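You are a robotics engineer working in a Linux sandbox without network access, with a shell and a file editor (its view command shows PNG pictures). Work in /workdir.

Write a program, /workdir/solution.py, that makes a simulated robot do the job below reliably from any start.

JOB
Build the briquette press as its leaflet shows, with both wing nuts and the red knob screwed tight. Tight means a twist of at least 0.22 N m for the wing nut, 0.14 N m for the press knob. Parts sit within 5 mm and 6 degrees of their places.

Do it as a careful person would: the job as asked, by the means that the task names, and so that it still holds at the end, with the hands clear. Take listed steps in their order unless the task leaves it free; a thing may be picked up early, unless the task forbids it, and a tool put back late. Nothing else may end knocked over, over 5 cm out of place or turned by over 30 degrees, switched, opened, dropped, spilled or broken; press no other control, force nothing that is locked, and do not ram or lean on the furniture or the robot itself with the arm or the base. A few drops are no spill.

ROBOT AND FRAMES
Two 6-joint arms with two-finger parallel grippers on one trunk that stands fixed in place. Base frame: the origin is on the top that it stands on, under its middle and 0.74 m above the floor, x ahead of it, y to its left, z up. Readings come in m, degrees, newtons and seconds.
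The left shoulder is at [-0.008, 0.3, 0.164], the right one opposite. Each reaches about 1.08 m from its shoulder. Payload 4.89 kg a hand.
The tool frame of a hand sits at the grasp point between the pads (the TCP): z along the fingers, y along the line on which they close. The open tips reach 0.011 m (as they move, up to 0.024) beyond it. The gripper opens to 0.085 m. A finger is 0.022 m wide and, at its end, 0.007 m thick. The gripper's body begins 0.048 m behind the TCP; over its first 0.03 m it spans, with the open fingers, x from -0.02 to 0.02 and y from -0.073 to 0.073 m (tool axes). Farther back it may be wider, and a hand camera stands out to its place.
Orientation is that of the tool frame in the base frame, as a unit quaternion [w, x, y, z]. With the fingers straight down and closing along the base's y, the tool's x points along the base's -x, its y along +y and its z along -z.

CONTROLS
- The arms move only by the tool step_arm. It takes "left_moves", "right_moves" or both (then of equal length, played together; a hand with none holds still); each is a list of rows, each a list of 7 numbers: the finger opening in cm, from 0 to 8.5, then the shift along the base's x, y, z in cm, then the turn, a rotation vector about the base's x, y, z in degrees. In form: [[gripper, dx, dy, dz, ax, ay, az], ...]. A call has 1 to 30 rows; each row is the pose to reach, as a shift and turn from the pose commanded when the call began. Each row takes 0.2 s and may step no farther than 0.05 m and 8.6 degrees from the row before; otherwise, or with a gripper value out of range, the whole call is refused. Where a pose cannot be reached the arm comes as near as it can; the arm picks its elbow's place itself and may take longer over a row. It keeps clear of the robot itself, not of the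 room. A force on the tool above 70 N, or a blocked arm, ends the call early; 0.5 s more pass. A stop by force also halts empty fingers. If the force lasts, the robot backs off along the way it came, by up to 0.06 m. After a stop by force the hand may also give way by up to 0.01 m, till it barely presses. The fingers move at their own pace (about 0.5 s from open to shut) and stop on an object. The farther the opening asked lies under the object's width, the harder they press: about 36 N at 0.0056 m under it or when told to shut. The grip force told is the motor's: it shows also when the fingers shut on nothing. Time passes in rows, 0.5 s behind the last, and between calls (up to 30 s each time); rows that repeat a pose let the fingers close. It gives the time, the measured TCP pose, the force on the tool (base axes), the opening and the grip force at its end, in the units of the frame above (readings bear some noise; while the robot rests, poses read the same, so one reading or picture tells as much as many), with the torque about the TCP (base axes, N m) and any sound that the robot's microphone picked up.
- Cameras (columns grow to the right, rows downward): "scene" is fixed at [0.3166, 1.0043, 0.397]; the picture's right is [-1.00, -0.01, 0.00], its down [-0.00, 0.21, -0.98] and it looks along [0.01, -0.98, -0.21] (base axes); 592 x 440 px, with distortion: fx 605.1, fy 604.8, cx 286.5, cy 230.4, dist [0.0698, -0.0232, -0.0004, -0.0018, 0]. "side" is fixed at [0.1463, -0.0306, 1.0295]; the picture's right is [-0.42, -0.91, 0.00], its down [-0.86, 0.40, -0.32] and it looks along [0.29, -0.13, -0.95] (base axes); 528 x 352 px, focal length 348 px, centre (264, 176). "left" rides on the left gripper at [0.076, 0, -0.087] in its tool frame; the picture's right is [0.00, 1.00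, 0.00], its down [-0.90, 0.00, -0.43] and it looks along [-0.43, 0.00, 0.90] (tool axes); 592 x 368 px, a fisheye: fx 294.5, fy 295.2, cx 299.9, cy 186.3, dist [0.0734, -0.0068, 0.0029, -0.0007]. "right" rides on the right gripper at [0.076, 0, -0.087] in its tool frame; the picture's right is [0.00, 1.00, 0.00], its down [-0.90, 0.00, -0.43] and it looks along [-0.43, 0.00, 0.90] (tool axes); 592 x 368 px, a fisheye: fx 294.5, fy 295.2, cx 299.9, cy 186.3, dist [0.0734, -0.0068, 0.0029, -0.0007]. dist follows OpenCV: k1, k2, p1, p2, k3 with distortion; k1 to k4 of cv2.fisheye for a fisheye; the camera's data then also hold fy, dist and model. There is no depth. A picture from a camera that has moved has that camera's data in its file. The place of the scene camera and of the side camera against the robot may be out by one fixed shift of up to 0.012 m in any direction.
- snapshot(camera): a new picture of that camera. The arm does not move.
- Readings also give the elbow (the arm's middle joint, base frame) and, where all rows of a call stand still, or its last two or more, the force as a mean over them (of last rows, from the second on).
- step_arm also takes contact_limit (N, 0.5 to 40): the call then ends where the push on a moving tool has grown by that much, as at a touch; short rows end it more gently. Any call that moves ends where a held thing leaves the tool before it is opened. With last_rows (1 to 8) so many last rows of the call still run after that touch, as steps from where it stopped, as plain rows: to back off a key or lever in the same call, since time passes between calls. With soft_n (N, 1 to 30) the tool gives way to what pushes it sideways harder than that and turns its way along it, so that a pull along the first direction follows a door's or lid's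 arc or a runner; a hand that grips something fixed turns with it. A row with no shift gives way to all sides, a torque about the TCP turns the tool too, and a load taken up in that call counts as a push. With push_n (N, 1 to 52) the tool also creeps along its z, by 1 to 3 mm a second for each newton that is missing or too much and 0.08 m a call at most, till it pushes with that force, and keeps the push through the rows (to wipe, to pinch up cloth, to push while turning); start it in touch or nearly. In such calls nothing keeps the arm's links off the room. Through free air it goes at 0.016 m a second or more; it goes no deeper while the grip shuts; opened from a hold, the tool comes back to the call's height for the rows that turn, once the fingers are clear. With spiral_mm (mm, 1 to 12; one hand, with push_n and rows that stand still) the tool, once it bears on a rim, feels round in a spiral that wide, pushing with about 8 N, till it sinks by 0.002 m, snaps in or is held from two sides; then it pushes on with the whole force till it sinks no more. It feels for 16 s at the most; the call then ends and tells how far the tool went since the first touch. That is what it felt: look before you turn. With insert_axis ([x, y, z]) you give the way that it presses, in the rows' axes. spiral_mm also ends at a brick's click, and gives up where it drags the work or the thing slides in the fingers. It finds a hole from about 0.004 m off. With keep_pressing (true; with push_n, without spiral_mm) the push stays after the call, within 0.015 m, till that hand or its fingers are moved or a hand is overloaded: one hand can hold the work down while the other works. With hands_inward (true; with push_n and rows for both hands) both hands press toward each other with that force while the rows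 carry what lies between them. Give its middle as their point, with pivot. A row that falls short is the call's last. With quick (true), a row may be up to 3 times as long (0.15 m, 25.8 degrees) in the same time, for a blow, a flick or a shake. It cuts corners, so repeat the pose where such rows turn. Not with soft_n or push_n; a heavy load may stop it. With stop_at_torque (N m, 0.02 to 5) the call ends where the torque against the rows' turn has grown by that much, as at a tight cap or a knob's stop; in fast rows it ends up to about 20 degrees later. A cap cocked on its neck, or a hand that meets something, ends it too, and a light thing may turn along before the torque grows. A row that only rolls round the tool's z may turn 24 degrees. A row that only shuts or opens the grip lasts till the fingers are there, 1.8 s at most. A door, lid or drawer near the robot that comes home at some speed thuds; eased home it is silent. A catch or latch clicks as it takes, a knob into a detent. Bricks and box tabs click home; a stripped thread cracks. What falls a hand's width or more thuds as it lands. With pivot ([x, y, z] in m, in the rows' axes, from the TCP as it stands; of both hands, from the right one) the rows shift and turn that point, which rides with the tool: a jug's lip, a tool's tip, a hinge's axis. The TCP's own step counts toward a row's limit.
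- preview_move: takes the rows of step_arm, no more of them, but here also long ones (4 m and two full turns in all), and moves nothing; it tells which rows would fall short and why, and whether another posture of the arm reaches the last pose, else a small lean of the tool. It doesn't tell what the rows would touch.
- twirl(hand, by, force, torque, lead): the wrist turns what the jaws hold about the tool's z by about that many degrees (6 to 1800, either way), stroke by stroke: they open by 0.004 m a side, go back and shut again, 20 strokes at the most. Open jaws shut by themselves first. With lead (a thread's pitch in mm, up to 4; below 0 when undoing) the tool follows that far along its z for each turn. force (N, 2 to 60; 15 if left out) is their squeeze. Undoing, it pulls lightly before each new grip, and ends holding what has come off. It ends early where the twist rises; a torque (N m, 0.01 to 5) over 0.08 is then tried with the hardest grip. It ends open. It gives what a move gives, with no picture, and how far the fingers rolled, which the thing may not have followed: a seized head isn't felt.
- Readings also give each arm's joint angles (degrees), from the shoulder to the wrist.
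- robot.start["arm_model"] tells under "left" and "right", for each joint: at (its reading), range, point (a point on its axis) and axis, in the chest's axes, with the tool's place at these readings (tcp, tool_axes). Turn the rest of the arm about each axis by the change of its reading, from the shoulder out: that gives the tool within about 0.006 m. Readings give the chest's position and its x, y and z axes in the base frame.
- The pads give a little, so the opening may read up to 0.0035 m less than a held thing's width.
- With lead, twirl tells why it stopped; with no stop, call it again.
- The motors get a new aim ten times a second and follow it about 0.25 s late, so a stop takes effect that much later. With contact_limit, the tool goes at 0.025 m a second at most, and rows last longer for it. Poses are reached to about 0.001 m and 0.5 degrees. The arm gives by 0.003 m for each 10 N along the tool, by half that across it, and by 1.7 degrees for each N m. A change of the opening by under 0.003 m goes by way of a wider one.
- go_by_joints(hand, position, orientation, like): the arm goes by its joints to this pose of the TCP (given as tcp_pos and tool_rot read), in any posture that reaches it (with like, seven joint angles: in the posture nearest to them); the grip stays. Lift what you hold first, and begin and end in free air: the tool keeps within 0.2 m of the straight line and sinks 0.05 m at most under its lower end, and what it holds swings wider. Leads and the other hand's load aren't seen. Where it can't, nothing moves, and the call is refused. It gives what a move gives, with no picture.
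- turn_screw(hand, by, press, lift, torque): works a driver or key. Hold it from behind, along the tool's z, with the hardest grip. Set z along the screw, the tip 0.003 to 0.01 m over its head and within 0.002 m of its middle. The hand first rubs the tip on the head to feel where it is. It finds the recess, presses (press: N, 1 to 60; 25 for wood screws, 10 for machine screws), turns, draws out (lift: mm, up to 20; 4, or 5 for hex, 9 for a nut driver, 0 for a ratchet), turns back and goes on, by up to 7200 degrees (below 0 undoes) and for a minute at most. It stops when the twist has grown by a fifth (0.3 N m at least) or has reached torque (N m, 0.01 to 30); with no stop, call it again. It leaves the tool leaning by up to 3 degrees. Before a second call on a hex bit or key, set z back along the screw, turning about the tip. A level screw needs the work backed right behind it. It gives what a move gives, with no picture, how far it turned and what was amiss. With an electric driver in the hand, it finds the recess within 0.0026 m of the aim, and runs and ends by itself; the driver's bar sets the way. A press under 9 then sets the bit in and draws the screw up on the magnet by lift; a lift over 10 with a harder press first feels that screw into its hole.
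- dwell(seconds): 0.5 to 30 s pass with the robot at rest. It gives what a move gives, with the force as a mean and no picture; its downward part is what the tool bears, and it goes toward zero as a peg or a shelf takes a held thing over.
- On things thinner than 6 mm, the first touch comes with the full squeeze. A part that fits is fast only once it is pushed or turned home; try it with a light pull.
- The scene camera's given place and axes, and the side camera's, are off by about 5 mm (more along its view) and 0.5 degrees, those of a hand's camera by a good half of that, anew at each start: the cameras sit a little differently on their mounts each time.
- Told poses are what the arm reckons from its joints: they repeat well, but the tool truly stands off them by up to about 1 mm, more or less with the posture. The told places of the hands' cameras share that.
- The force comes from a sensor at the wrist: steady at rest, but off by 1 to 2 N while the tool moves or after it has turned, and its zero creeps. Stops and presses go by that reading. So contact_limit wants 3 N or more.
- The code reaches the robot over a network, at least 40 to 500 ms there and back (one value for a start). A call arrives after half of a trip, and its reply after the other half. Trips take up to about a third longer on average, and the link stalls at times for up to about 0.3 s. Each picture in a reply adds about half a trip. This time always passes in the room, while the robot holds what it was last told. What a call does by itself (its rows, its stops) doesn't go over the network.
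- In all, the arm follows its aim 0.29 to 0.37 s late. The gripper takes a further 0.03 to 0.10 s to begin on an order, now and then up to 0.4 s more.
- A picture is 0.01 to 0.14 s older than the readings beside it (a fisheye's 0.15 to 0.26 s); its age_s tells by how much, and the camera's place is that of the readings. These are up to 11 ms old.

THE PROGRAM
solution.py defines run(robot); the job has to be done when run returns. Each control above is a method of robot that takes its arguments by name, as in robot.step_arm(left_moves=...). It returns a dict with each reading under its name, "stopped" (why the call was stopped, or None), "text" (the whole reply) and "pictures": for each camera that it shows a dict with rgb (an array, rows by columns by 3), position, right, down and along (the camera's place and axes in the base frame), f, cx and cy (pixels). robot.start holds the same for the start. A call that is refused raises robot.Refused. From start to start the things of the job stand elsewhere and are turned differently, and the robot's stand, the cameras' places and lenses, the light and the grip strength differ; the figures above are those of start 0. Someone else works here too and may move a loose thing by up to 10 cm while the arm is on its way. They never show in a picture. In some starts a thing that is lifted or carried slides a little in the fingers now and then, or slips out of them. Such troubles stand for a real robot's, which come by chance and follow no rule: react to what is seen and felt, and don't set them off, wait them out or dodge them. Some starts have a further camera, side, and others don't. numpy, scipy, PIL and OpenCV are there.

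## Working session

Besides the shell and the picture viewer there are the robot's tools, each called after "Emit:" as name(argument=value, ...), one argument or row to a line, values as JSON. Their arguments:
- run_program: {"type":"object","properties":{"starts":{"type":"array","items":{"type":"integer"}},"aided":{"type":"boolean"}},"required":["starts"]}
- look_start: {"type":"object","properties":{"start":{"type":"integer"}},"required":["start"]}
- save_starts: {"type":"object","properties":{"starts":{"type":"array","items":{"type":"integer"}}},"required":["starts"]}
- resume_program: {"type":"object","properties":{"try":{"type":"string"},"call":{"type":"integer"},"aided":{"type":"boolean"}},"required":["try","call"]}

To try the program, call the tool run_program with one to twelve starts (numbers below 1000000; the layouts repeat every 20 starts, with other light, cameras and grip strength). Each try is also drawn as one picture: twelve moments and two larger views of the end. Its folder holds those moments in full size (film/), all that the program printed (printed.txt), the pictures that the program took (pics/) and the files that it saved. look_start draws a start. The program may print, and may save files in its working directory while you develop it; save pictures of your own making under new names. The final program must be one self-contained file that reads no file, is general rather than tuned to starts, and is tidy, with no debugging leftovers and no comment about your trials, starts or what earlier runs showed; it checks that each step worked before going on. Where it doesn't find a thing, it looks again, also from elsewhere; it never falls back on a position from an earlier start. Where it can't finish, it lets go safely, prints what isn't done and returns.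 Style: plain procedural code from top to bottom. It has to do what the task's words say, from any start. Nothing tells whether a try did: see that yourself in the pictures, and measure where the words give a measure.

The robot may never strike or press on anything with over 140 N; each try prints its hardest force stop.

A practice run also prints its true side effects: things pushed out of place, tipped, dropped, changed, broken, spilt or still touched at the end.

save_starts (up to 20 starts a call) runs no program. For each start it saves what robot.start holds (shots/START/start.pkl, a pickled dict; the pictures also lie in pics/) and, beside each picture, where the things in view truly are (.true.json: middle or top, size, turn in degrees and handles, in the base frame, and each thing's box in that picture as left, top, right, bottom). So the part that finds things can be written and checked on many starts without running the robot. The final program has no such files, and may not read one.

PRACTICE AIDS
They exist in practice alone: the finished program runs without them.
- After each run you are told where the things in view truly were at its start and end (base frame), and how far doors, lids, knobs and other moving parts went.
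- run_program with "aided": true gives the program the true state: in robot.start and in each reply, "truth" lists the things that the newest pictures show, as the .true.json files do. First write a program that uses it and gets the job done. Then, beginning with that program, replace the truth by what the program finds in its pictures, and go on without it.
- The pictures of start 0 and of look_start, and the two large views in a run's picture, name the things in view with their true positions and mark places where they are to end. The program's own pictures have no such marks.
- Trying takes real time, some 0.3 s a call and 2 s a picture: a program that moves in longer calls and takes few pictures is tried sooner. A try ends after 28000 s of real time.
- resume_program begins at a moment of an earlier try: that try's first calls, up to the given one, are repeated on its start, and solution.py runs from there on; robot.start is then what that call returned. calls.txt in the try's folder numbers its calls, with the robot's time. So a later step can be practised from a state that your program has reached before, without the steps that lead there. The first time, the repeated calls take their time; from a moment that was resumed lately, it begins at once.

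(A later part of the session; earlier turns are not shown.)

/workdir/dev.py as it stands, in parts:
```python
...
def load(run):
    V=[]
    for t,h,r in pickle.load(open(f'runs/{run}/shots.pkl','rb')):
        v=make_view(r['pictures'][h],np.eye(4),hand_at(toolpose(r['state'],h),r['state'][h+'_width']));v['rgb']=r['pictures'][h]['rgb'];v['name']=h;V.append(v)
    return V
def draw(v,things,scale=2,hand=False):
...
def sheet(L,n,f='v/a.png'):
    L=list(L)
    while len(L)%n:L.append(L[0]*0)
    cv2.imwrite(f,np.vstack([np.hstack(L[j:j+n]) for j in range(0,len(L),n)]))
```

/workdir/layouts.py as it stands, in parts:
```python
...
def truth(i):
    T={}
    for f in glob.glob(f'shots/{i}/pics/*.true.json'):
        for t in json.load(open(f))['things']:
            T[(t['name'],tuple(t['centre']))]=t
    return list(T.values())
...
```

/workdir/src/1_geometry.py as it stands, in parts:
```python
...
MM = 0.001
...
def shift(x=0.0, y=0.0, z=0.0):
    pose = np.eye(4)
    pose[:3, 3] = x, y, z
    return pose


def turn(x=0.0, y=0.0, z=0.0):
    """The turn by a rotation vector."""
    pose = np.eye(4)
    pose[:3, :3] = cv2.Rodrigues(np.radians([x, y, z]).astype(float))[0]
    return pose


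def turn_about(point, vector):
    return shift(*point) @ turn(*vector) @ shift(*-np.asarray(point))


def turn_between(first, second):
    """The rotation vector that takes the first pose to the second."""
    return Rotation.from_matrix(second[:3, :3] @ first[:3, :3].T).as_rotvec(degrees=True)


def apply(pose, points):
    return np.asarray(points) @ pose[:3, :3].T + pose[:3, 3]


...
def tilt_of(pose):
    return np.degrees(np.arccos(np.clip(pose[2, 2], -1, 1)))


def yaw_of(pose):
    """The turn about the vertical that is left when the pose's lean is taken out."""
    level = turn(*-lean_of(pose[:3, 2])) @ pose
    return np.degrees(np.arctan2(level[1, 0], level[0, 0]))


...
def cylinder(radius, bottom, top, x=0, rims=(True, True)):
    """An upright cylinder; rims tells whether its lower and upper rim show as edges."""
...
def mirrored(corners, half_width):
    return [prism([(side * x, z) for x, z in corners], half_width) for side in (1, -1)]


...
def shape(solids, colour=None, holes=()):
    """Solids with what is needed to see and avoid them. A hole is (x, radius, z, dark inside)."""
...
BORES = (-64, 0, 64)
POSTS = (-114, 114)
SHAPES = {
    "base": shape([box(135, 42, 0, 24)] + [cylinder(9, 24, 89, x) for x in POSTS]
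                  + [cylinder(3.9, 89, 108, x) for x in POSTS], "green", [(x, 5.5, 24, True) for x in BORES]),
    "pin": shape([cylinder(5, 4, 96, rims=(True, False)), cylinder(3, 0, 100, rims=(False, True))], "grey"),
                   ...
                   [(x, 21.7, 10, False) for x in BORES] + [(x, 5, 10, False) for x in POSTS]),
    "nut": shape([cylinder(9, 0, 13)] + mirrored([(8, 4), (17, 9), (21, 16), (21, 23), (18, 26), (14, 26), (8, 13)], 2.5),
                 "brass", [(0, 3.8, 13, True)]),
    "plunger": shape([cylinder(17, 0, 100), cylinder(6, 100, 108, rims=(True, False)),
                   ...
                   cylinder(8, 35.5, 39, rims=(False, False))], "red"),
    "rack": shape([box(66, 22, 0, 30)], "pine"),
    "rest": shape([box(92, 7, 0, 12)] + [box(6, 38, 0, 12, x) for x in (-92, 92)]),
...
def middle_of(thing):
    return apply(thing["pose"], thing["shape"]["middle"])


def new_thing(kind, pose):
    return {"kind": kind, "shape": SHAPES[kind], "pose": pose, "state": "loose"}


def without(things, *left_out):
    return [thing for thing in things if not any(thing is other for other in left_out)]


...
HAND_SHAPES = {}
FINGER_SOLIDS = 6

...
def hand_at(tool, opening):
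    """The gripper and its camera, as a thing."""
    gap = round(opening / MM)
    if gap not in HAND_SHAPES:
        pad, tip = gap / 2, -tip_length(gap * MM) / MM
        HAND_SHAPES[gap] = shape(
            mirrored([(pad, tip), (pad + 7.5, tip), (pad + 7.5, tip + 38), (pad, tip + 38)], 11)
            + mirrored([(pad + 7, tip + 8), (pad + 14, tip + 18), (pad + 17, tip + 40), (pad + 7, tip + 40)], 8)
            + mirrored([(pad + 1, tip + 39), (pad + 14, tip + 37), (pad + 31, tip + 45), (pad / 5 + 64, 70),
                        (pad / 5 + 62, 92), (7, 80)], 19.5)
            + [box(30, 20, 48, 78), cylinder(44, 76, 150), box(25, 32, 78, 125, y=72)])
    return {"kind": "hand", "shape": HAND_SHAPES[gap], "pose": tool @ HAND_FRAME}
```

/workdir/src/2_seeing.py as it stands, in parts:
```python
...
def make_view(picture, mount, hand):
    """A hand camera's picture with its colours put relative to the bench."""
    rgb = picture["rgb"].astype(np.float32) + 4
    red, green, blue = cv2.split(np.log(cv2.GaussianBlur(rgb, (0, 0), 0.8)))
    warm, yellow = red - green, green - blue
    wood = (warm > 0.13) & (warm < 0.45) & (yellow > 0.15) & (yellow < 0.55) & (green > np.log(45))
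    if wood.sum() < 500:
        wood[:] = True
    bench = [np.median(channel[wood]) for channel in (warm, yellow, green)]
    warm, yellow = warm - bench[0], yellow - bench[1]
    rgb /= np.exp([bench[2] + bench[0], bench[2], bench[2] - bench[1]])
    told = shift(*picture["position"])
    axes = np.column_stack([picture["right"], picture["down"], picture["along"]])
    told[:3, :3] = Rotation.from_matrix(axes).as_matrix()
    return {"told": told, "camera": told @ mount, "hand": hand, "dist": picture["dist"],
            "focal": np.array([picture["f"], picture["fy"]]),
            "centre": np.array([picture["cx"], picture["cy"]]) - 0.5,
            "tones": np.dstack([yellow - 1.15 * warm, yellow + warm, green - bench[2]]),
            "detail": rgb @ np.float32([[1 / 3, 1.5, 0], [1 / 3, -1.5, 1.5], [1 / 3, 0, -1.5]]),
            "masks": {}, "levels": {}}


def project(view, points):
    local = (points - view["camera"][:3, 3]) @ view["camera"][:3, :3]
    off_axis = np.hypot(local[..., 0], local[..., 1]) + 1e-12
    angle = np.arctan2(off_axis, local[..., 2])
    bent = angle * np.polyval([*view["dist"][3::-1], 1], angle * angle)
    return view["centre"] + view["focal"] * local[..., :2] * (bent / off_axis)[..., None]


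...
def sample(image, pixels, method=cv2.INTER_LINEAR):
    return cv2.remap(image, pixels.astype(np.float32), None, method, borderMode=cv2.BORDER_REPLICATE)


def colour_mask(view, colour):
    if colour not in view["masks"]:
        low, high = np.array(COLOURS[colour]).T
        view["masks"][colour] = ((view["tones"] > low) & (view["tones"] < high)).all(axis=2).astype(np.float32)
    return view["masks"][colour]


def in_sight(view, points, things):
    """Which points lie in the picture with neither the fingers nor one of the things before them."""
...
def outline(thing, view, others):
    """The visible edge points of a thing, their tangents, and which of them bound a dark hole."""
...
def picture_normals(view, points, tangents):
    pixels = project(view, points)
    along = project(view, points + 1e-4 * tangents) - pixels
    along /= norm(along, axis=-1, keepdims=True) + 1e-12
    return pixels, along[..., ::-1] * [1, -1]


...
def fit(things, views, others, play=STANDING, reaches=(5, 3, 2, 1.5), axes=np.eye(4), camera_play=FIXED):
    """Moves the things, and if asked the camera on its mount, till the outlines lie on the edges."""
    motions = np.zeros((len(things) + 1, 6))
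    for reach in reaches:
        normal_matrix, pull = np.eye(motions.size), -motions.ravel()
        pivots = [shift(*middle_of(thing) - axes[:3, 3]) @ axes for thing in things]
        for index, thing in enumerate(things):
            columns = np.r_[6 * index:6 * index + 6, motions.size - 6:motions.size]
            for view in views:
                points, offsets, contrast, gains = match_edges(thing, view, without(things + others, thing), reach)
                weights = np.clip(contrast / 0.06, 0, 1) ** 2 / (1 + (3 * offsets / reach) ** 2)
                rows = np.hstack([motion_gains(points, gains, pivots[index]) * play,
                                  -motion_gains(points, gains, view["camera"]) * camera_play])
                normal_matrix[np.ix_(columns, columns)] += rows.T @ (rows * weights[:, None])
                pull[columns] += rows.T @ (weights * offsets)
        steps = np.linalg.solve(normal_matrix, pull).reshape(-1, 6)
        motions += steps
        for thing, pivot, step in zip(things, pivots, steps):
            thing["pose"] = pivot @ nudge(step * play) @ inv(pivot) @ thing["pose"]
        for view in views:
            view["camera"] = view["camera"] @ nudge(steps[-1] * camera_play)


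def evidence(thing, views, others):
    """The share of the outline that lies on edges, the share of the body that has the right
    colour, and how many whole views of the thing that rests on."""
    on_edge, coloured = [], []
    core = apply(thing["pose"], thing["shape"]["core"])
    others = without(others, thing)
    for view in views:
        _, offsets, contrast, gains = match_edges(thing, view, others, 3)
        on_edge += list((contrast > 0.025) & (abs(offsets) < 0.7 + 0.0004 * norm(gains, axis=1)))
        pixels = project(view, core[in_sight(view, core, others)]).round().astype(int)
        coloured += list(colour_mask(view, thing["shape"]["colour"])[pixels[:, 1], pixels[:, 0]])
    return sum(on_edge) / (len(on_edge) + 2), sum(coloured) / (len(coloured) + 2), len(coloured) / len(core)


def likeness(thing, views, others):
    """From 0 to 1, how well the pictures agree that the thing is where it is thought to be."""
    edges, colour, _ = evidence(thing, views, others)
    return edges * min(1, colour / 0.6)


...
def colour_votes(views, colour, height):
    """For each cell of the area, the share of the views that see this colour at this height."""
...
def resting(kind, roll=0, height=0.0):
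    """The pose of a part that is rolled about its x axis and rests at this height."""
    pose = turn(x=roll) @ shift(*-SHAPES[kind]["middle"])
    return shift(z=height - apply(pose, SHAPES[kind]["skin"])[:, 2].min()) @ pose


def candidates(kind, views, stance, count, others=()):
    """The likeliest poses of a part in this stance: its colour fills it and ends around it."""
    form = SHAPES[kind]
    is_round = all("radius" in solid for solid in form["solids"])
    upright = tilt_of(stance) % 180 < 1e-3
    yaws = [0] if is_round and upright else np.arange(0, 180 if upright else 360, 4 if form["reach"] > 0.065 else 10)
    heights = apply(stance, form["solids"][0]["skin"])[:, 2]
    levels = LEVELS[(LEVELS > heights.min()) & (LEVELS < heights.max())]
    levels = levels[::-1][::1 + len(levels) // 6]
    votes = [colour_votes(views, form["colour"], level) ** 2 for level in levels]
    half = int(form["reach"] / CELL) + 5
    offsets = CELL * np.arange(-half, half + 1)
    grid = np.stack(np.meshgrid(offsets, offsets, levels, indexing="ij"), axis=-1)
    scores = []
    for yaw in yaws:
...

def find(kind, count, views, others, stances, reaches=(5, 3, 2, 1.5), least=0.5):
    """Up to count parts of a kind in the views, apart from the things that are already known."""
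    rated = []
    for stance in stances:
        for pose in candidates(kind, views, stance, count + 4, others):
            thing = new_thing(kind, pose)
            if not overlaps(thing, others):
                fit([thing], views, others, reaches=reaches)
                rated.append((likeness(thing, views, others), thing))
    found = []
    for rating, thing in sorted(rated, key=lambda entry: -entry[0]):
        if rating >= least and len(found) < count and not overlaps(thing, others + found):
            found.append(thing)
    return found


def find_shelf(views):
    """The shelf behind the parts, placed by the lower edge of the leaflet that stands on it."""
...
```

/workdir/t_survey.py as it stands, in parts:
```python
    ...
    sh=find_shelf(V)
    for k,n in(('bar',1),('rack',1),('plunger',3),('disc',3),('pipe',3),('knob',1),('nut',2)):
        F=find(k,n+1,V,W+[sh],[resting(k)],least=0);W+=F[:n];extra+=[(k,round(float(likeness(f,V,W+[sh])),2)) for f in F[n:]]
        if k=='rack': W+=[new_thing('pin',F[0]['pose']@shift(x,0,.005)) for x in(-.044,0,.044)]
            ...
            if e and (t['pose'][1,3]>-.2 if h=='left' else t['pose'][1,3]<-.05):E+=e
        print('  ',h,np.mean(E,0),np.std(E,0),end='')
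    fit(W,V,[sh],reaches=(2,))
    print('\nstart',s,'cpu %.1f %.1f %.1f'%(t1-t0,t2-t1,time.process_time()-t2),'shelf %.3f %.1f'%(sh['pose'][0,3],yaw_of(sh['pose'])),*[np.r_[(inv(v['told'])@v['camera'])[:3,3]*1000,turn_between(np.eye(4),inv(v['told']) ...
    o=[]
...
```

```bash
cd /workdir && sed -i 's/box(66, 22, 0, 30)/box(65, 22, 0, 35)/' src/1_geometry.py && cat > t_close.py <<'E'
from dev import *
V=load('004_start0')
T=truth(0)
for t in T: print(t['name'],t['centre'],t['yaw'],t['size'])
base=new_thing('base',shift(.40495,-.131)@turn(z=-90.2))
for h,I in (('left',range(0,28)),('right',range(28,47))):
    fit([base],[V[i] for i in I],[],reaches=(9,7,5,3,2,1.5),camera_play=CAMERA_PLAY)
    print(np.r_[(inv(V[I[0]]['told'])@V[I[0]]['camera'])[:3,3]*1000,turn_between(np.eye(4),inv(V[I[0]]['told'])@V[I[0]]['camera'])])
def crop(v,t,r=60,sc=5,hand=False):
    im=draw(v,[t],sc,hand)[::-1,::-1];c=project(v,middle_of(t))*sc
    return cv2.getRectSubPix(im.copy(),(400,400),tuple(map(float,c)))[::-1,::-1]
L=[]
R=V[28:]
nuts=find('nut',2,R,[base],[resting('nut')],least=0);print([n['pose'][:3,3] for n in nuts])
n=min(nuts,key=lambda n:norm(n['pose'][:2,3]-[.37,-.35]))
kn=new_thing('knob',shift(.3537,-.4296));fit([kn],R,[])
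for i in(37,38,39,46):L.append(crop(V[i],n,sc=5 if i<46 else 3))
for i in(37,38,39,33):L.append(crop(V[i],kn,sc=4))
pl=new_thing('plunger',shift(.4923,-.2596));fit([pl],R,[])
for i in(41,42):L.append(crop(V[i],pl,sc=3))
d=find('disc',3,V[:22],[base,find_shelf(V[:22])],[resting('disc')],least=0)
for i in(13,14):L.append(crop(V[i],max(d,key=lambda t:t['pose'][0,3]),sc=5))
sheet(L,4)
pickle.dump([v['camera'] for v in V],open('v/cams004.pkl','wb'))
sheet([draw(V[i],[],1.5,True) for i in (22,24,25,27)],2,'v/b.png');print([ (v['hand']['shape']['solids'][0]['planes'][:,3]) for v in V[22:28]])
E
python t_close.py
```

```text
press base [0.405, -0.131, 0.054] -90.0 [0.27, 0.084, 0.108]
core pin [0.507, 0.168, 0.055] -93.0 [0.01, 0.01, 0.1]
ejector disc [0.251, 0.037, 0.008] -78.0 [0.036, 0.036, 0.016]
press pipe [0.328, 0.132, 0.038] -63.0 [0.041, 0.041, 0.075]
hollow plunger [0.493, -0.259, 0.056] -88.0 [0.034, 0.034, 0.112]
core pin [0.505, 0.124, 0.055] -93.0 [0.01, 0.01, 0.1]
ejector disc [0.144, 0.063, 0.008] -102.0 [0.036, 0.036, 0.016]
press pipe [0.4, 0.058, 0.038] -68.0 [0.041, 0.041, 0.075]
hollow plunger [0.42, -0.437, 0.056] -113.0 [0.034, 0.034, 0.112]
core pin [0.502, 0.08, 0.055] -93.0 [0.01, 0.01, 0.1]
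ejector disc [0.329, 0.065, 0.008] -103.0 [0.036, 0.036, 0.016]
press pipe [0.432, 0.147, 0.038] -81.0 [0.041, 0.041, 0.075]
hollow plunger [0.493, -0.389, 0.056] -72.0 [0.034, 0.034, 0.112]
guide plate [0.231, -0.164, 0.017] -111.0 [0.264, 0.058, 0.01]
press bar [0.524, -0.069, 0.016] -100.0 [0.176, 0.036, 0.031]
wing nut [0.372, -0.325, 0.013] -32.0 [0.042, 0.018, 0.026]
[-1.11 -1.92  0.9  -0.06  0.11  0.28]
[ 2.65 -1.62  1.64  0.13  0.17  0.15]
[array([ 0.2 , -0.37,  0.  ]), array([ 0.37, -0.33,  0.  ])]
[array([0.01, 0.01, 0.02, 0.01, 0.01, 0.  ]), array([ 0.01,  0.01,  0.02,  0.01,  0.01, -0.01]), array([ 0.01,  0.01,  0.02,  0.02,  0.01, -0.01]), array([ 0.01,  0.01,  0.02,  0.03,  0.02, -0.02]), array([ 0.01,  0.01,  0.02,  0.04,  0.02, -0.03]), array([ 0.01,  0.01,  0.01,  0.05,  0.03, -0.04])]
```

View /workdir/v/a.png

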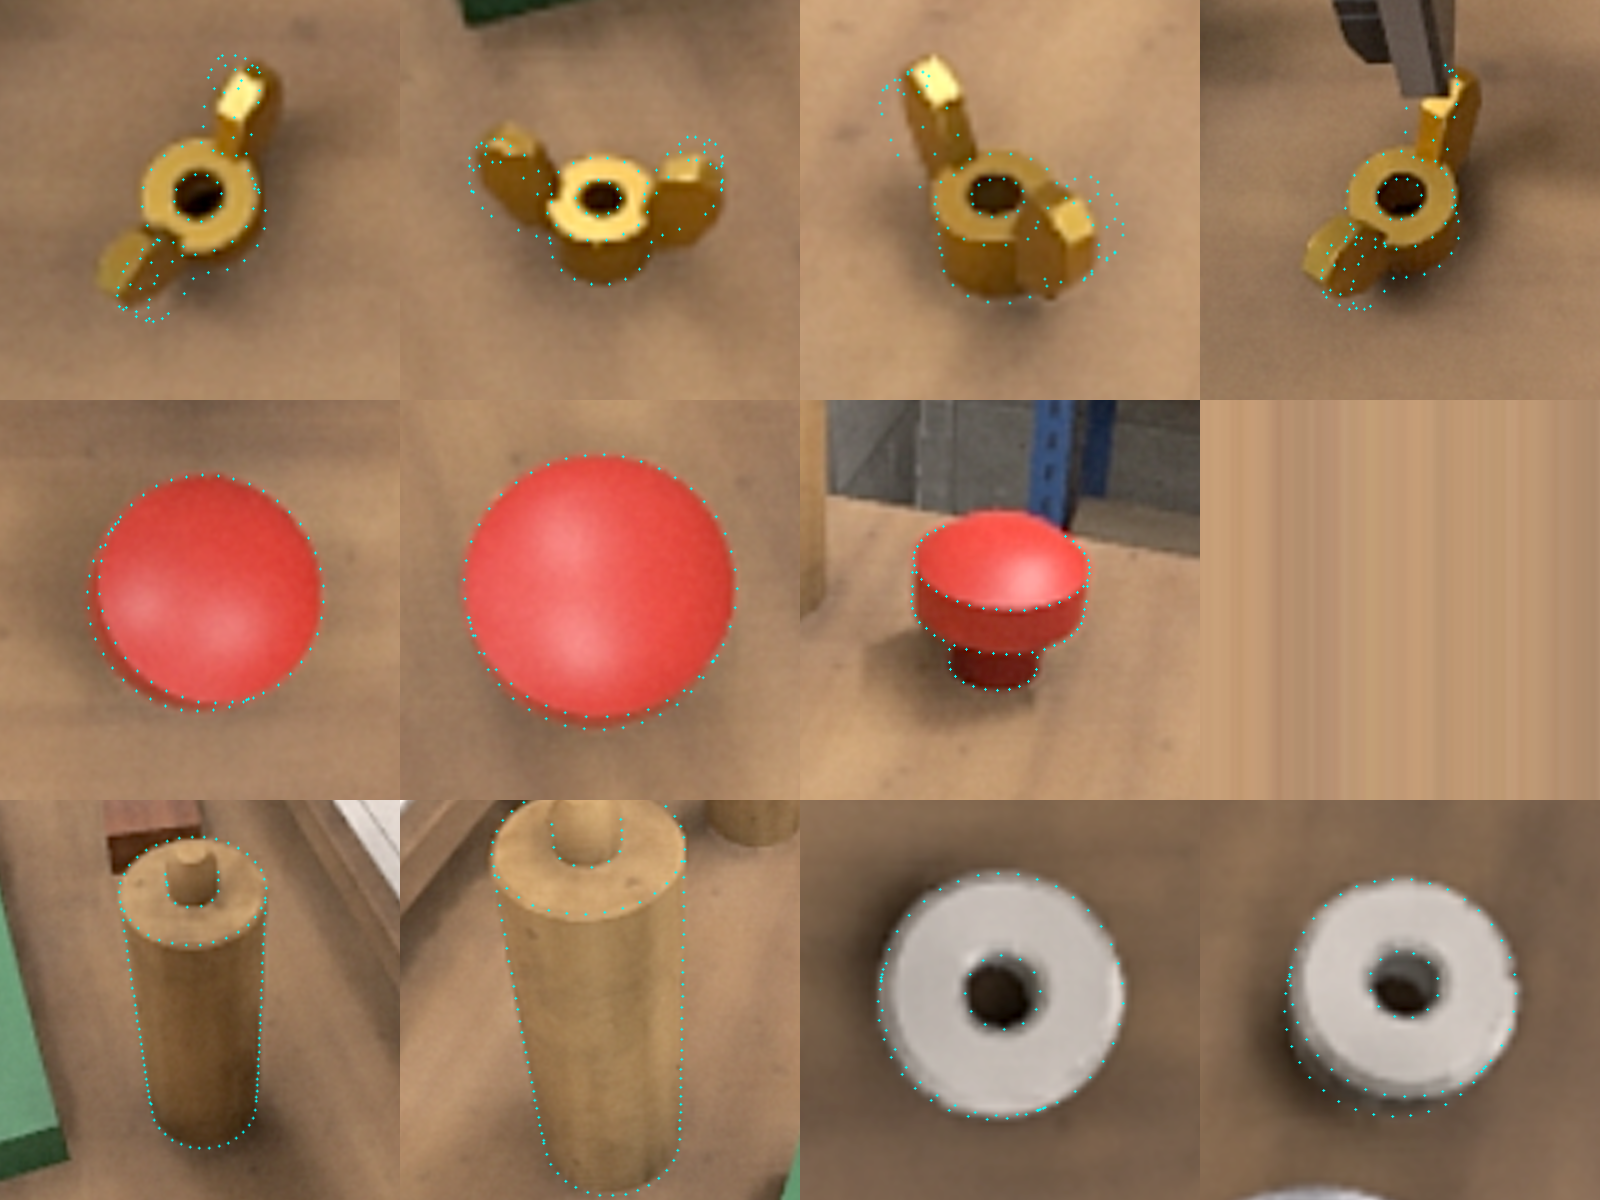

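```bash
cd /workdir && python - <<'E'
p='/workdir/src/2_seeing.py';s=open(p).read()
s=s.replace('''    told = shift(*picture["position"])''','''    detail = rgb @ np.float32([[1 / 3, 1.5, 0], [1 / 3, -1.5, 1.5], [1 / 3, 0, -1.5]])
    detail = np.dstack([cv2.GaussianBlur(detail[..., k], (0, 0), blur) for k, blur in enumerate((0.6, 1.0, 1.0))])
    told = shift(*picture["position"])''')
s=s.replace('''            "detail": rgb @ np.float32([[1 / 3, 1.5, 0], [1 / 3, -1.5, 1.5], [1 / 3, 0, -1.5]]),
            "masks"''','''            "detail": detail, "masks"''')
a=s.index("def evidence(");b=s.index("def likeness(")
s=s[:a]+'''def edge_shares(thing, views, others, motions):
    """For each small motion of a thing, the share of its outline that then lies along edges."""
    total, count = np.zeros(len(motions)), 2
    for view in views:
        points, tangents, _ = outline(thing, view, others)
        if len(points):
            every = 1 + len(points) * len(motions) // 30000
            moved = points[::every] @ motions[:, :3, :3].transpose(0, 2, 1) + motions[:, None, :3, 3]
            pixels, normals = project(view, moved), picture_normals(view, points, tangents)[1][::every]
            normals *= max(1.2, MM * view["focal"][0] / norm(middle_of(thing) - view["camera"][:3, 3]))
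            across, along = [norm(sample(view["detail"], pixels + step) - sample(view["detail"], pixels - step), axis=2)
                             for step in (normals, normals[:, ::-1] * [1, -1])]
            total += every * np.clip((across - 2 * along - 0.015) / 0.05, 0, 1).sum(axis=1)
            count += every * len(normals)
    return total / count


def home_in(thing, views, others, span=0.009):
    """Slides and turns a standing thing to where its outline meets the most edges."""
    steps = np.arange(-span, span + 1e-6, 0.0015)
    yaws = [0] if is_round(thing) else np.arange(-3, 4) * np.degrees(0.0018 / thing["shape"]["reach"])
    turns = [turn_about(middle_of(thing), [0, 0, yaw]) for yaw in yaws]
    motions = np.array([shift(x, y) @ turned for x in steps for y in steps for turned in turns])
    thing["pose"] = motions[edge_shares(thing, views, others, motions).argmax()] @ thing["pose"]


def evidence(thing, views, others):
    """The share of the outline that lies on edges, the share of the body that has the right
    colour, and how many whole views of the thing that rests on."""
    coloured = []
    core = apply(thing["pose"], thing["shape"]["core"])
    others = without(others, thing)
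    for view in views:
        pixels = project(view, core[in_sight(view, core, others)]).round().astype(int)
        coloured += list(colour_mask(view, thing["shape"]["colour"])[pixels[:, 1], pixels[:, 0]])
    edges = edge_shares(thing, views, others, np.eye(4)[None])[0]
    return edges, sum(coloured) / (len(coloured) + 2), len(coloured) / len(core)


'''+s[b:]
s=s.replace('''    is_round = all("radius" in solid for solid in form["solids"])
    upright = tilt_of(stance) % 180 < 1e-3
    yaws = [0] if is_round and upright else np.arange(0, 180 if upright else 360, 4 if form["reach"] > 0.065 else 10)
''','''    yaws = np.arange(0, 360 if tilt_of(stance) % 180 > 1 else 180, 4 if form["reach"] > 0.065 else 10)
    if is_round(new_thing(kind, stance)):
        yaws = [0]
''')
s=s.replace('''def find(kind, count, views, others, stances, reaches=(5, 3, 2, 1.5), least=0.5):''','''def find(kind, count, views, others, stances, least=0.5):''')
s=s.replace('''                fit([thing], views, others, reaches=reaches)
''','''                home_in(thing, views, others)
                fit([thing], views, others, reaches=(3, 2))
''')
s=s.replace("count + 4, others","3 * count + 2, others")
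s=s.replace("np.clip(contrast / 0.06, 0, 1)","np.clip(contrast / 0.05, 0, 1)")
open(p,'w').write(s)
p='/workdir/src/1_geometry.py';s=open(p).read()
s=s.replace('''def new_thing(kind, pose):''','''def is_round(thing):
    """Whether turning the thing about the vertical changes nothing."""
    return all("radius" in solid for solid in thing["shape"]["solids"]) and abs(thing["pose"][2, 2]) > 0.99


def new_thing(kind, pose):''')
open(p,'w').write(s)
E
cat > t_wing.py <<'E'
from dev import *
V=load('004_start0')
for v,c in zip(V,pickle.load(open('v/cams004.pkl','rb'))): v['camera']=c
R=[V[i] for i in (33,37,38,39,46,40,41,42)]
N=find('nut',2,V[28:],[],[resting('nut')],least=0);print([(n['pose'][:3,3]*1000,yaw_of(n['pose'])) for n in N])
C=np.array([(8,5),(14,8),(19,14),(20,19),(18,24),(14,24),(10,20),(7,13)],float);par=np.r_[C.ravel(),2.5,9,13,3.8]
def mk(p): return shape([cylinder(p[-3],0,p[-2])]+mirrored(p[:-4].reshape(-1,2),p[-4]),'brass',[(0,p[-1],p[-2],True)])
def cost(p):
    S=mk(p);tot=0
    for v in R:
        if 'soft' not in v: v['soft']=cv2.resize(np.clip((v['tones'][...,0]-.3)/.12,-1,1),None,fx=3,fy=3,interpolation=cv2.INTER_LINEAR)
        m=np.zeros(v['soft'].shape,np.uint8)
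        for n in N:
            if not in_sight(v,apply(n['pose'],S['skin']),[]).mean()>.5: continue
            for so in S['solids']:
                px=(project(v,apply(n['pose'],so['skin']))+.5)*3-.5
                cv2.fillConvexPoly(m,cv2.convexHull((px*16).round().astype(np.int32)),1,shift=4)
        tot+=v['soft'][m>0].sum()
    return tot
best=cost(par)
for st in (1,1,.5,.5):
    for i in range(len(par)-3):
        for d in(st,-st):
            q=par.copy();q[i]+=d;c=cost(q)
            if c>best:best,par=c,q
    for n in N: n['shape']=mk(par);home_in(n,R,[],.0015);fit([n],R,[],reaches=(2,1.5))
    print(best,par,[yaw_of(n['pose']) for n in N])
def crop(v,t,sc=5):
    im=draw(v,[t],sc)[::-1,::-1];c=project(v,middle_of(t))*sc
    return cv2.getRectSubPix(im.copy(),(400,400),tuple(map(float,c)))[::-1,::-1]
n=min(N,key=lambda n:norm(n['pose'][:2,3]-[.37,-.35]))
sheet([crop(V[i],n,sc=6 if i<46 else 3) for i in(37,38,39,46)],4)
E
python t_wing.py
```

```text
[(array([ 370.99, -326.27,    0.  ]), np.float64(147.80916610433715)), (array([ 199.9 , -367.68,    0.  ]), np.float64(152.50041312389232))]
52259.15 [ 9.   4.  15.   7.  19.  14.  21.  20.  19.  25.  13.  25.  10.  21.   7.  13.   2.5  9.  13.   3.8] [np.float64(147.76987495434227), np.float64(164.02459125150398)]
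54579.832 [ 9.   4.  15.   7.  19.  14.  21.  20.  19.  25.  14.  25.  10.  21.   7.  12.   2.5  9.  13.   3.8] [np.float64(147.7508383286181), np.float64(163.89947207284186)]
54745.895 [ 9.   4.5 15.   7.  19.  14.  20.5 19.5 19.  24.5 14.  25.  10.  21.   7.  12.   2.5  9.  13.   3.8] [np.float64(147.80046833149524), np.float64(164.2020876414679)]
54853.547 [ 9.   4.5 15.   7.  19.  14.  20.5 19.  19.5 24.5 13.5 25.  10.5 21.5  6.5 12.5  2.5  9.  13.   3.8] [np.float64(147.7649311156389), np.float64(164.11819473890327)]
```

View /workdir/v/a.png

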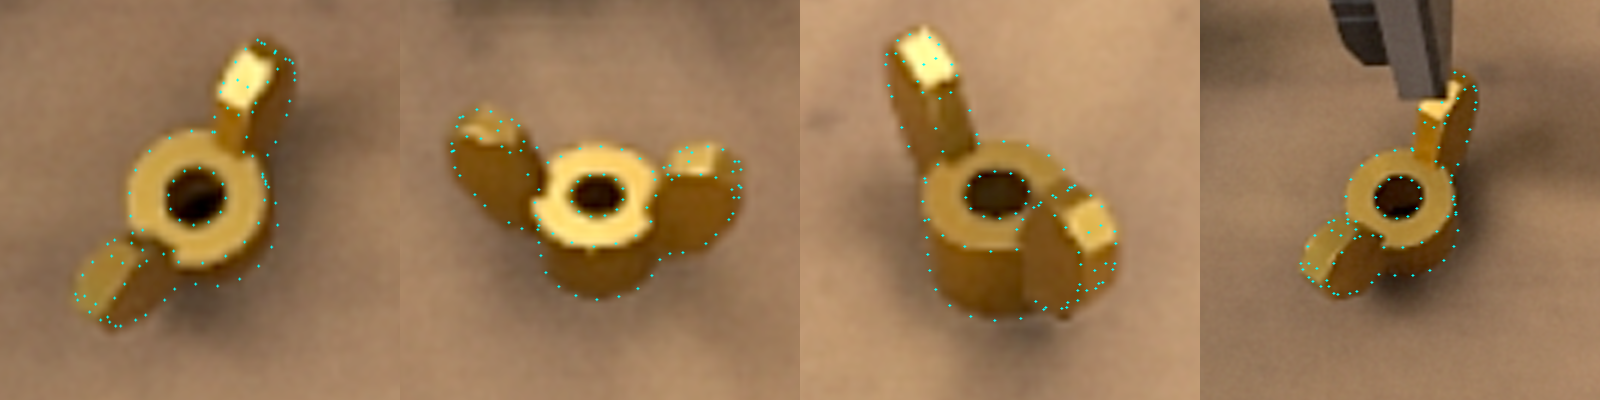

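View /workdir/v/b.png

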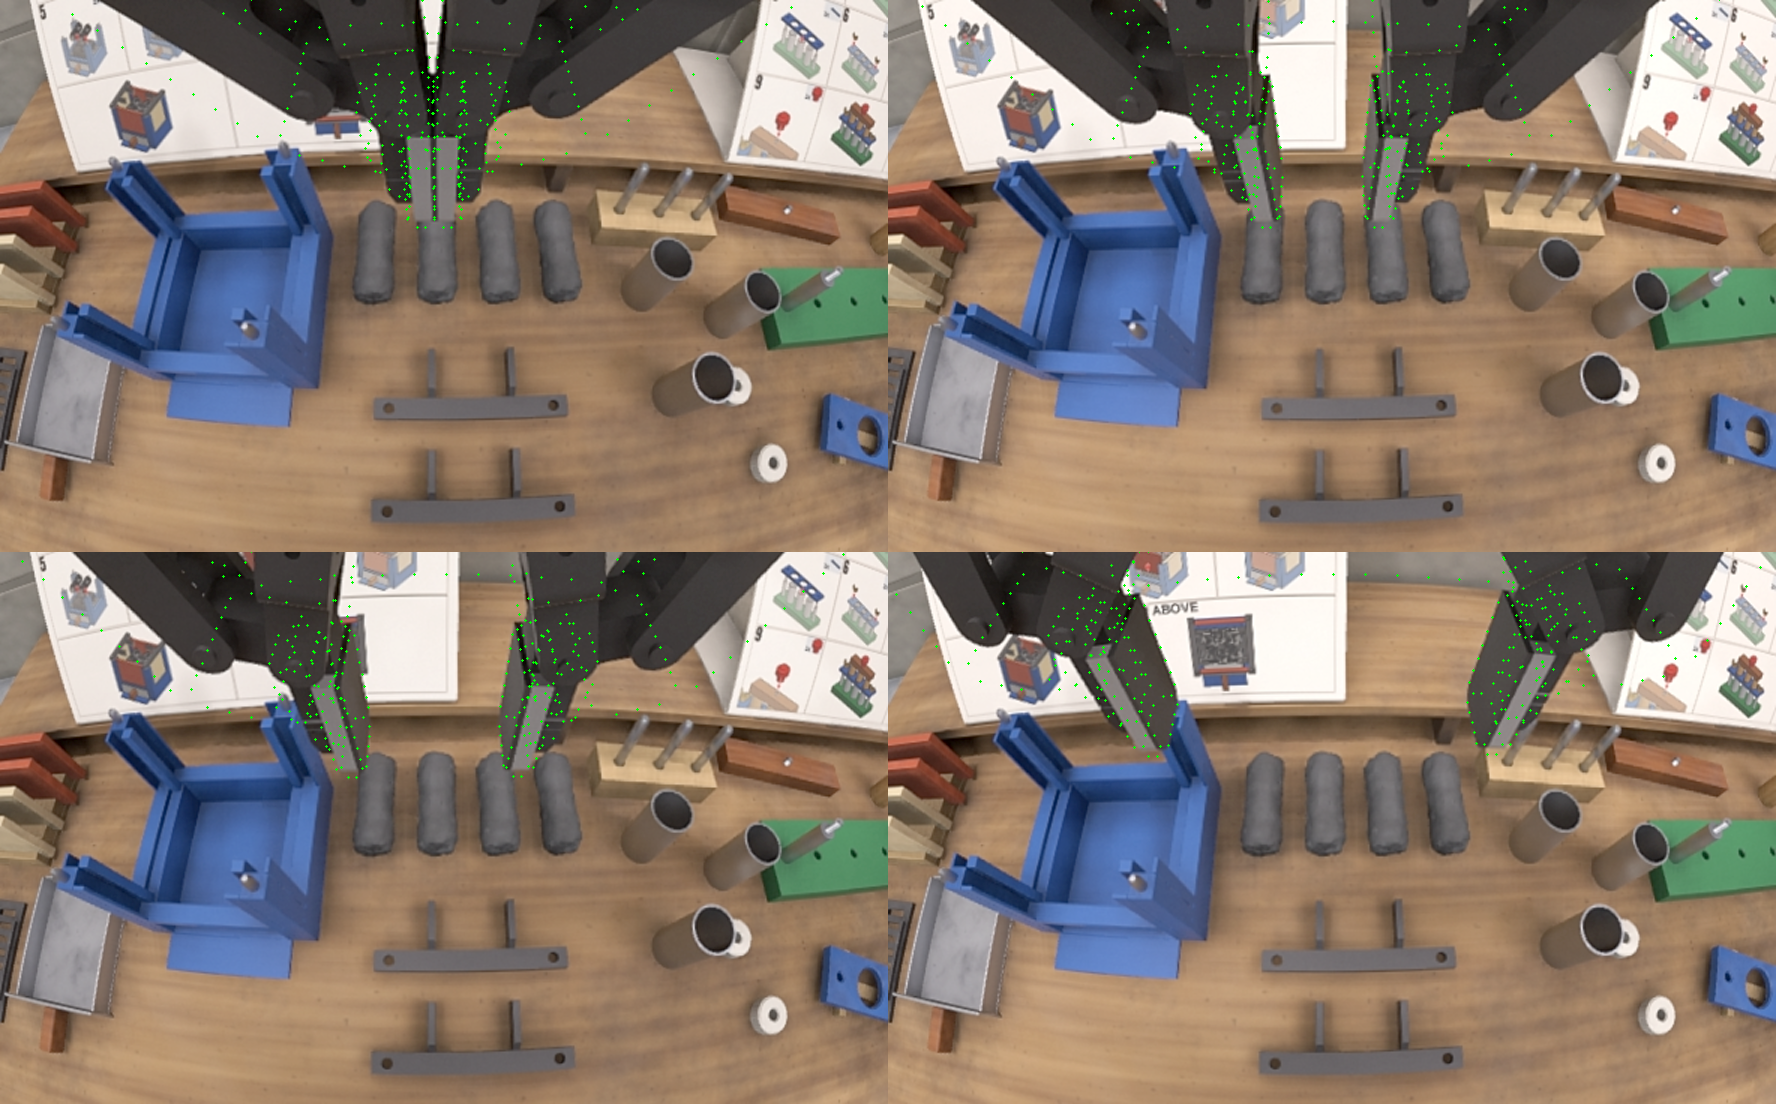

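```bash
cd /workdir && python - <<'E'
p='/workdir/src/1_geometry.py';s=open(p).read()
s=s.replace('''    "nut": shape([cylinder(9, 0, 13)] + mirrored([(8, 4), (17, 9), (21, 16), (21, 23), (18, 26), (14, 26), (8, 13)], 2.5),
                 "brass", [(0, 3.8, 13, True)]),''','''    "nut": shape([cylinder(9, 0, 13)] + mirrored(WING, 2.5), "brass", [(0, 3.8, 13, True)]),''')
s=s.replace('''POSTS = (-114, 114)
''','''POSTS = (-114, 114)
SLOTS = (-44, 0, 44)
WING = [(8, 4), (15, 7), (20.5, 18), (19, 24.5), (13.5, 25), (10, 21), (7, 12)]
''')
s=s.replace('''(pad / 5 + 62, 92), (7, 80)], 19.5)''','''(pad / 5 + 62, 92), (7, 80)], 14)
            + mirrored([(pad + 1, tip + 41), (pad + 13, tip + 38), (pad + 15, tip + 48), (20, 80), (7, 76)], 19.5)''')
s=s.replace("FINGER_SOLIDS = 6","FINGER_SOLIDS = 8")
open(p,'w').write(s)
p='/workdir/t_survey.py';s=open(p).read()
s=s.replace("('bar',1),('rack',1),('plunger',3),('disc',3),('pipe',3),('knob',1),('nut',2)","('knob',1),('plunger',3),('bar',1),('rack',1),('disc',3),('pipe',3),('nut',2)")
s=s.replace("extra+=[(k,round(float(likeness(f,V,W+[sh])),2)) for f in F[n:]]","extra+=['%s %d'%(k[:3],100*likeness(f,V,W+[sh])) for f in F[n:]]")
s=s.replace(",*[np.r_[(inv(v['told'])@v['camera'])[:3,3]*1000,turn_between(np.eye(4),inv(v['told'])@v['camera'])] for v in(V[0],V[-1])])",")")
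s=s.replace("print('  ',h,np.mean(E,0),np.std(E,0),end='')","print('  ',h,np.std(E,0),end='')").replace("'\\nstart'","' start'")
open(p,'w').write(s)
E
(python t_survey.py 1 2 3 4 6 9 > v/o1.txt &  python t_survey.py 11 12 14 16 17 19 > v/o2.txt; wait); cat v/o1.txt v/o2.txt
```

```text
   left [0.36 0.38]   right [0.3  0.36] start 1 cpu 2.1 5.6 1.1 shelf 0.548 0.0
   bas  88/96|pla  94/95|kno [ 444. -329.] 96/99|plu  84/79|plu  78/92|plu  78/83|bar  87/90|rac [522.  54.] 77/88|pin  64/77|pin  55/84|pin  50/83|dis  97/83|dis  93/79|dis  92/79|pip  79/75|pip  82/72|pip  74/67|nut  56/92|nut [ 336. -439.] 54/84 ['bar 17', 'rac 3', 'pip 30']
   left [0.39 0.31]   right [0.19 0.44] start 2 cpu 2.1 5.9 1.1 shelf 0.545 0.0
   bas  84/91|pla  96/94|kno [ 367. -380.] 94/96|plu  71/92|plu  65/87|plu  64/79|bar  82/85|rac [503. 108.] 73/97|pin  68/92|pin  68/91|pin  63/88|dis  95/86|dis  94/79|dis [174.  53.] 91/84|pip  77/68|pip  80/86|pip  73/71|nut [ 202. -314.] 52/92|nut  52/91 ['plu 1', 'bar 0', 'rac 4', 'pip 29']
   left [0.28 0.32]   right [0.18 0.31] start 3 cpu 2.1 6.0 1.0 shelf 0.554 0.0
   bas  90/95|pla  96/97|kno [ 350. -343.] 97/99|plu  79/91|plu  78/96|plu  75/95|bar  90/87|rac [511.  50.] 83/97|pin  67/85|pin  64/89|pin  68/82|dis  98/85|dis  95/78|dis  94/82|pip  93/69|pip  86/71|pip  87/63|nut [ 270. -429.] 65/88|nut  57/94 ['plu 0', 'bar 21', 'rac 3', 'pip 29']
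   left [0.29 0.5 ]   right [0.37 0.29] start 4 cpu 2.1 5.8 1.0 shelf 0.553 -1.2
   bas  89/94|pla  96/95|kno [ 355. -368.] 97/99|plu  81/90|plu  74/90|plu  75/92|bar  88/88|rac [530. 130.] 82/91|pin  52/85|pin  48/80|pin  58/84|dis  97/82|dis  92/81|dis  91/81|pip  79/66|pip  77/65|pip [20. 24.] 30/97|nut  57/94|nut [ 194. -368.] 59/90 ['plu 11', 'bar 0', 'rac 3', 'pip 28']
   left [0.41 0.35]   right [0.35 0.3 ] start 6 cpu 2.1 5.5 1.0 shelf 0.548 0.0
   bas  88/94|pla  98/97|kno [ 354. -386.] 96/99|plu  80/82|plu  73/87|plu  72/92|bar  89/87|rac [522.  99.] 76/96|pin  66/89|pin  61/91|pin  61/88|dis  87/81|dis  95/83|dis  91/81|pip  81/77|pip  82/76|pip  77/73|nut  54/93|nut [ 265. -406.] 56/94 ['plu 0', 'bar 15', 'rac 8', 'pip 27', 'nut 3']
   left [0.39 0.28]   right [0.24 0.48] start 9 cpu 2.1 5.8 1.1 shelf 0.551 -1.2
   bas  85/95|pla  92/94|kno [ 412. -430.] 95/99|plu  78/78|plu  70/83|plu  68/93|bar  85/86|rac [494.  63.] 82/96|pin  63/74|pin  63/80|pin  61/72|dis  96/80|dis  96/81|dis  90/80|pip  70/70|pip  70/78|pip  66/74|nut  57/92|nut [ 314. -450.] 52/86 ['bar 0', 'rac 10', 'pip 39', 'nut 0']
   left [0.7  0.49]   right [0.21 0.38] start 11 cpu 2.1 6.0 1.1 shelf 0.548 0.0
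   bas  88/95|pla  98/97|kno [ 442. -367.] 94/98|plu  82/87|plu  79/95|plu  83/96|bar  88/87|rac [509. 113.] 85/97|pin  77/72|pin  68/81|pin  59/83|dis  93/82|dis  92/81|dis  96/88|pip  82/78|pip  78/80|pip  77/74|nut  55/92|nut [ 258. -336.] 55/89 ['plu 0', 'bar 2', 'rac 2', 'pip 28']
   left [0.3  0.33]   right [0.38 0.31] start 12 cpu 2.1 5.8 1.1 shelf 0.548 0.0
   bas  89/96|pla  98/98|kno [ 341. -299.] 93/97|plu  78/97|plu  77/89|plu  76/91|bar  89/84|rac [520. 101.] 81/96|pin  67/87|pin  61/88|pin  57/83|dis  96/84|dis  96/84|dis  95/84|pip  90/75|pip  86/80|pip  85/82|nut [ 285. -404.] 58/95|nut  55/94 ['plu 0', 'bar 0', 'rac 3', 'pip 35']
   left [0.45 0.4 ]   right [0.37 0.42] start 14 cpu 2.1 5.8 1.1 shelf 0.554 0.0
   bas  89/95|pla  97/96|kno [ 337. -296.] 94/98|plu  83/73|plu  80/89|plu  78/94|bar  90/90|rac [499.  53.] 83/97|pin  77/77|pin  72/82|pin  67/76|dis  96/77|dis  93/82|dis  93/80|pip  84/79|pip  82/73|pip [303.  98.] 34/50|nut  57/86|nut [ 186. -354.] 56/92 ['plu 0', 'bar 0', 'rac 3', 'pip 30']
   left [0.27 0.37]   right [0.28 0.34] start 16 cpu 2.1 5.7 1.0 shelf 0.548 0.0
   bas  89/95|pla  96/98|kno [ 468. -391.] 94/98|plu  83/93|plu  78/80|plu  74/93|bar  88/85|rac [527. 117.] 80/94|pin  57/89|pin  53/82|pin  56/79|dis  95/83|dis  95/81|dis  92/80|pip  84/66|pip  77/60|pip  76/68|nut  53/92|nut [ 120. -297.] 53/94 ['plu 15', 'bar 2', 'rac 3', 'pip 31']
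   left [0.47 0.52]   right [0.36 0.16] start 17 cpu 2.0 5.7 1.1 shelf 0.551 0.0
   bas  86/96|pla  95/96|kno [ 325. -332.] 98/99|plu  75/97|plu  74/96|plu  71/91|bar  86/88|rac [526.  53.] 78/95|pin  64/86|pin  45/90|pin  62/94|dis  96/85|dis  95/82|dis  95/81|pip  83/79|pip  72/72|pip  70/76|nut [ 205. -437.] 61/95|nut  58/93 ['bar 0', 'rac 3', 'pip 38']
   left [0.64 0.34]   right [0.42 0.33] start 19 cpu 2.1 5.7 1.1 shelf 0.548 0.0
   bas  87/94|pla  99/96|kno [ 349. -323.] 95/98|plu  71/88|plu  70/91|plu  65/94|bar  85/84|rac [525.  95.] 70/94|pin  61/86|pin  54/91|pin  60/90|dis  96/85|dis  94/85|dis [212. 164.] 88/87|pip  81/77|pip  78/73|pip  77/79|nut [ 224. -367.] 56/91|nut  55/92 ['plu 0', 'bar 2', 'rac 5', 'pip 33']
```

```bash
cd /workdir && cat > t_pipe.py <<'E'
from dev import *
L=[]
for s in (4,14):
    V=load(f'008_start{s}');W=[new_thing(k,p) for k,p in pickle.load(open(f'v/world{s}.pkl','rb'))]
    for h in('left','right'): fit(W[:2],[v for v in V if v['name']==h],[],reaches=(9,7,5,3,2,1.5),camera_play=CAMERA_PLAY)
    print([t['centre'] for t in truth(s) if 'pipe' in t['name']])
    print([(p[:2,3]*1000).round() for p in candidates('pipe',V,resting('pipe'),30,[w for w in W if w['kind']!='pipe'])])
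    for z in (.013,.037,.069): L.append(cv2.resize((colour_votes(V,'grey',z)*255).astype(np.uint8)[::-1,::-1],None,fx=2,fy=2))
sheet(L,3)
E
python t_pipe.py
```

```text
[[0.353, 0.17, 0.038], [0.393, 0.064, 0.038], [0.425, 0.168, 0.038]]
[array([318.,  59.]), array([228.,  53.]), array([ 432., -502.]), array([288., 182.]), array([390.,  65.]), array([351., 173.]), array([246., 257.]), array([327., 257.]), array([435., 218.]), array([ 354., -502.]), array([429., 191.]), array([30., 26.]), array([ 540., -508.]), array([243., 290.]), array([324., 314.]), array([ 438., -529.]), array([492., 224.]), array([420., 167.]), array([243., 317.]), array([435., 287.]), array([ 201., -502.]), array([ 150., -502.]), array([324., 287.]), array([351., 200.]), array([ 513., -499.]), array([  96., -370.]), array([246., 230.]), array([ 57., -10.]), array([435., 314.]), array([495., 287.])]
[[0.337, 0.162, 0.038], [0.412, 0.085, 0.038], [0.459, 0.17, 0.038]]
[array([336., 164.]), array([243., 143.]), array([300.,  95.]), array([414.,  86.]), array([186.,  62.]), array([435., 224.]), array([246., 254.]), array([324., 254.]), array([ 540., -505.]), array([243., 287.]), array([336., 191.]), array([30., 26.]), array([321., 314.]), array([240., 314.]), array([ 363., -502.]), array([492., 224.]), array([435., 284.]), array([327., 140.]), array([462., 173.]), array([423., 110.]), array([324., 287.]), array([ 156., -502.]), array([ 201., -502.]), array([ 411., -505.]), array([432., 311.]), array([495., 287.]), array([249., 338.]), array([ 57., -10.]), array([471., 209.]), array([ 30., -22.])]
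```

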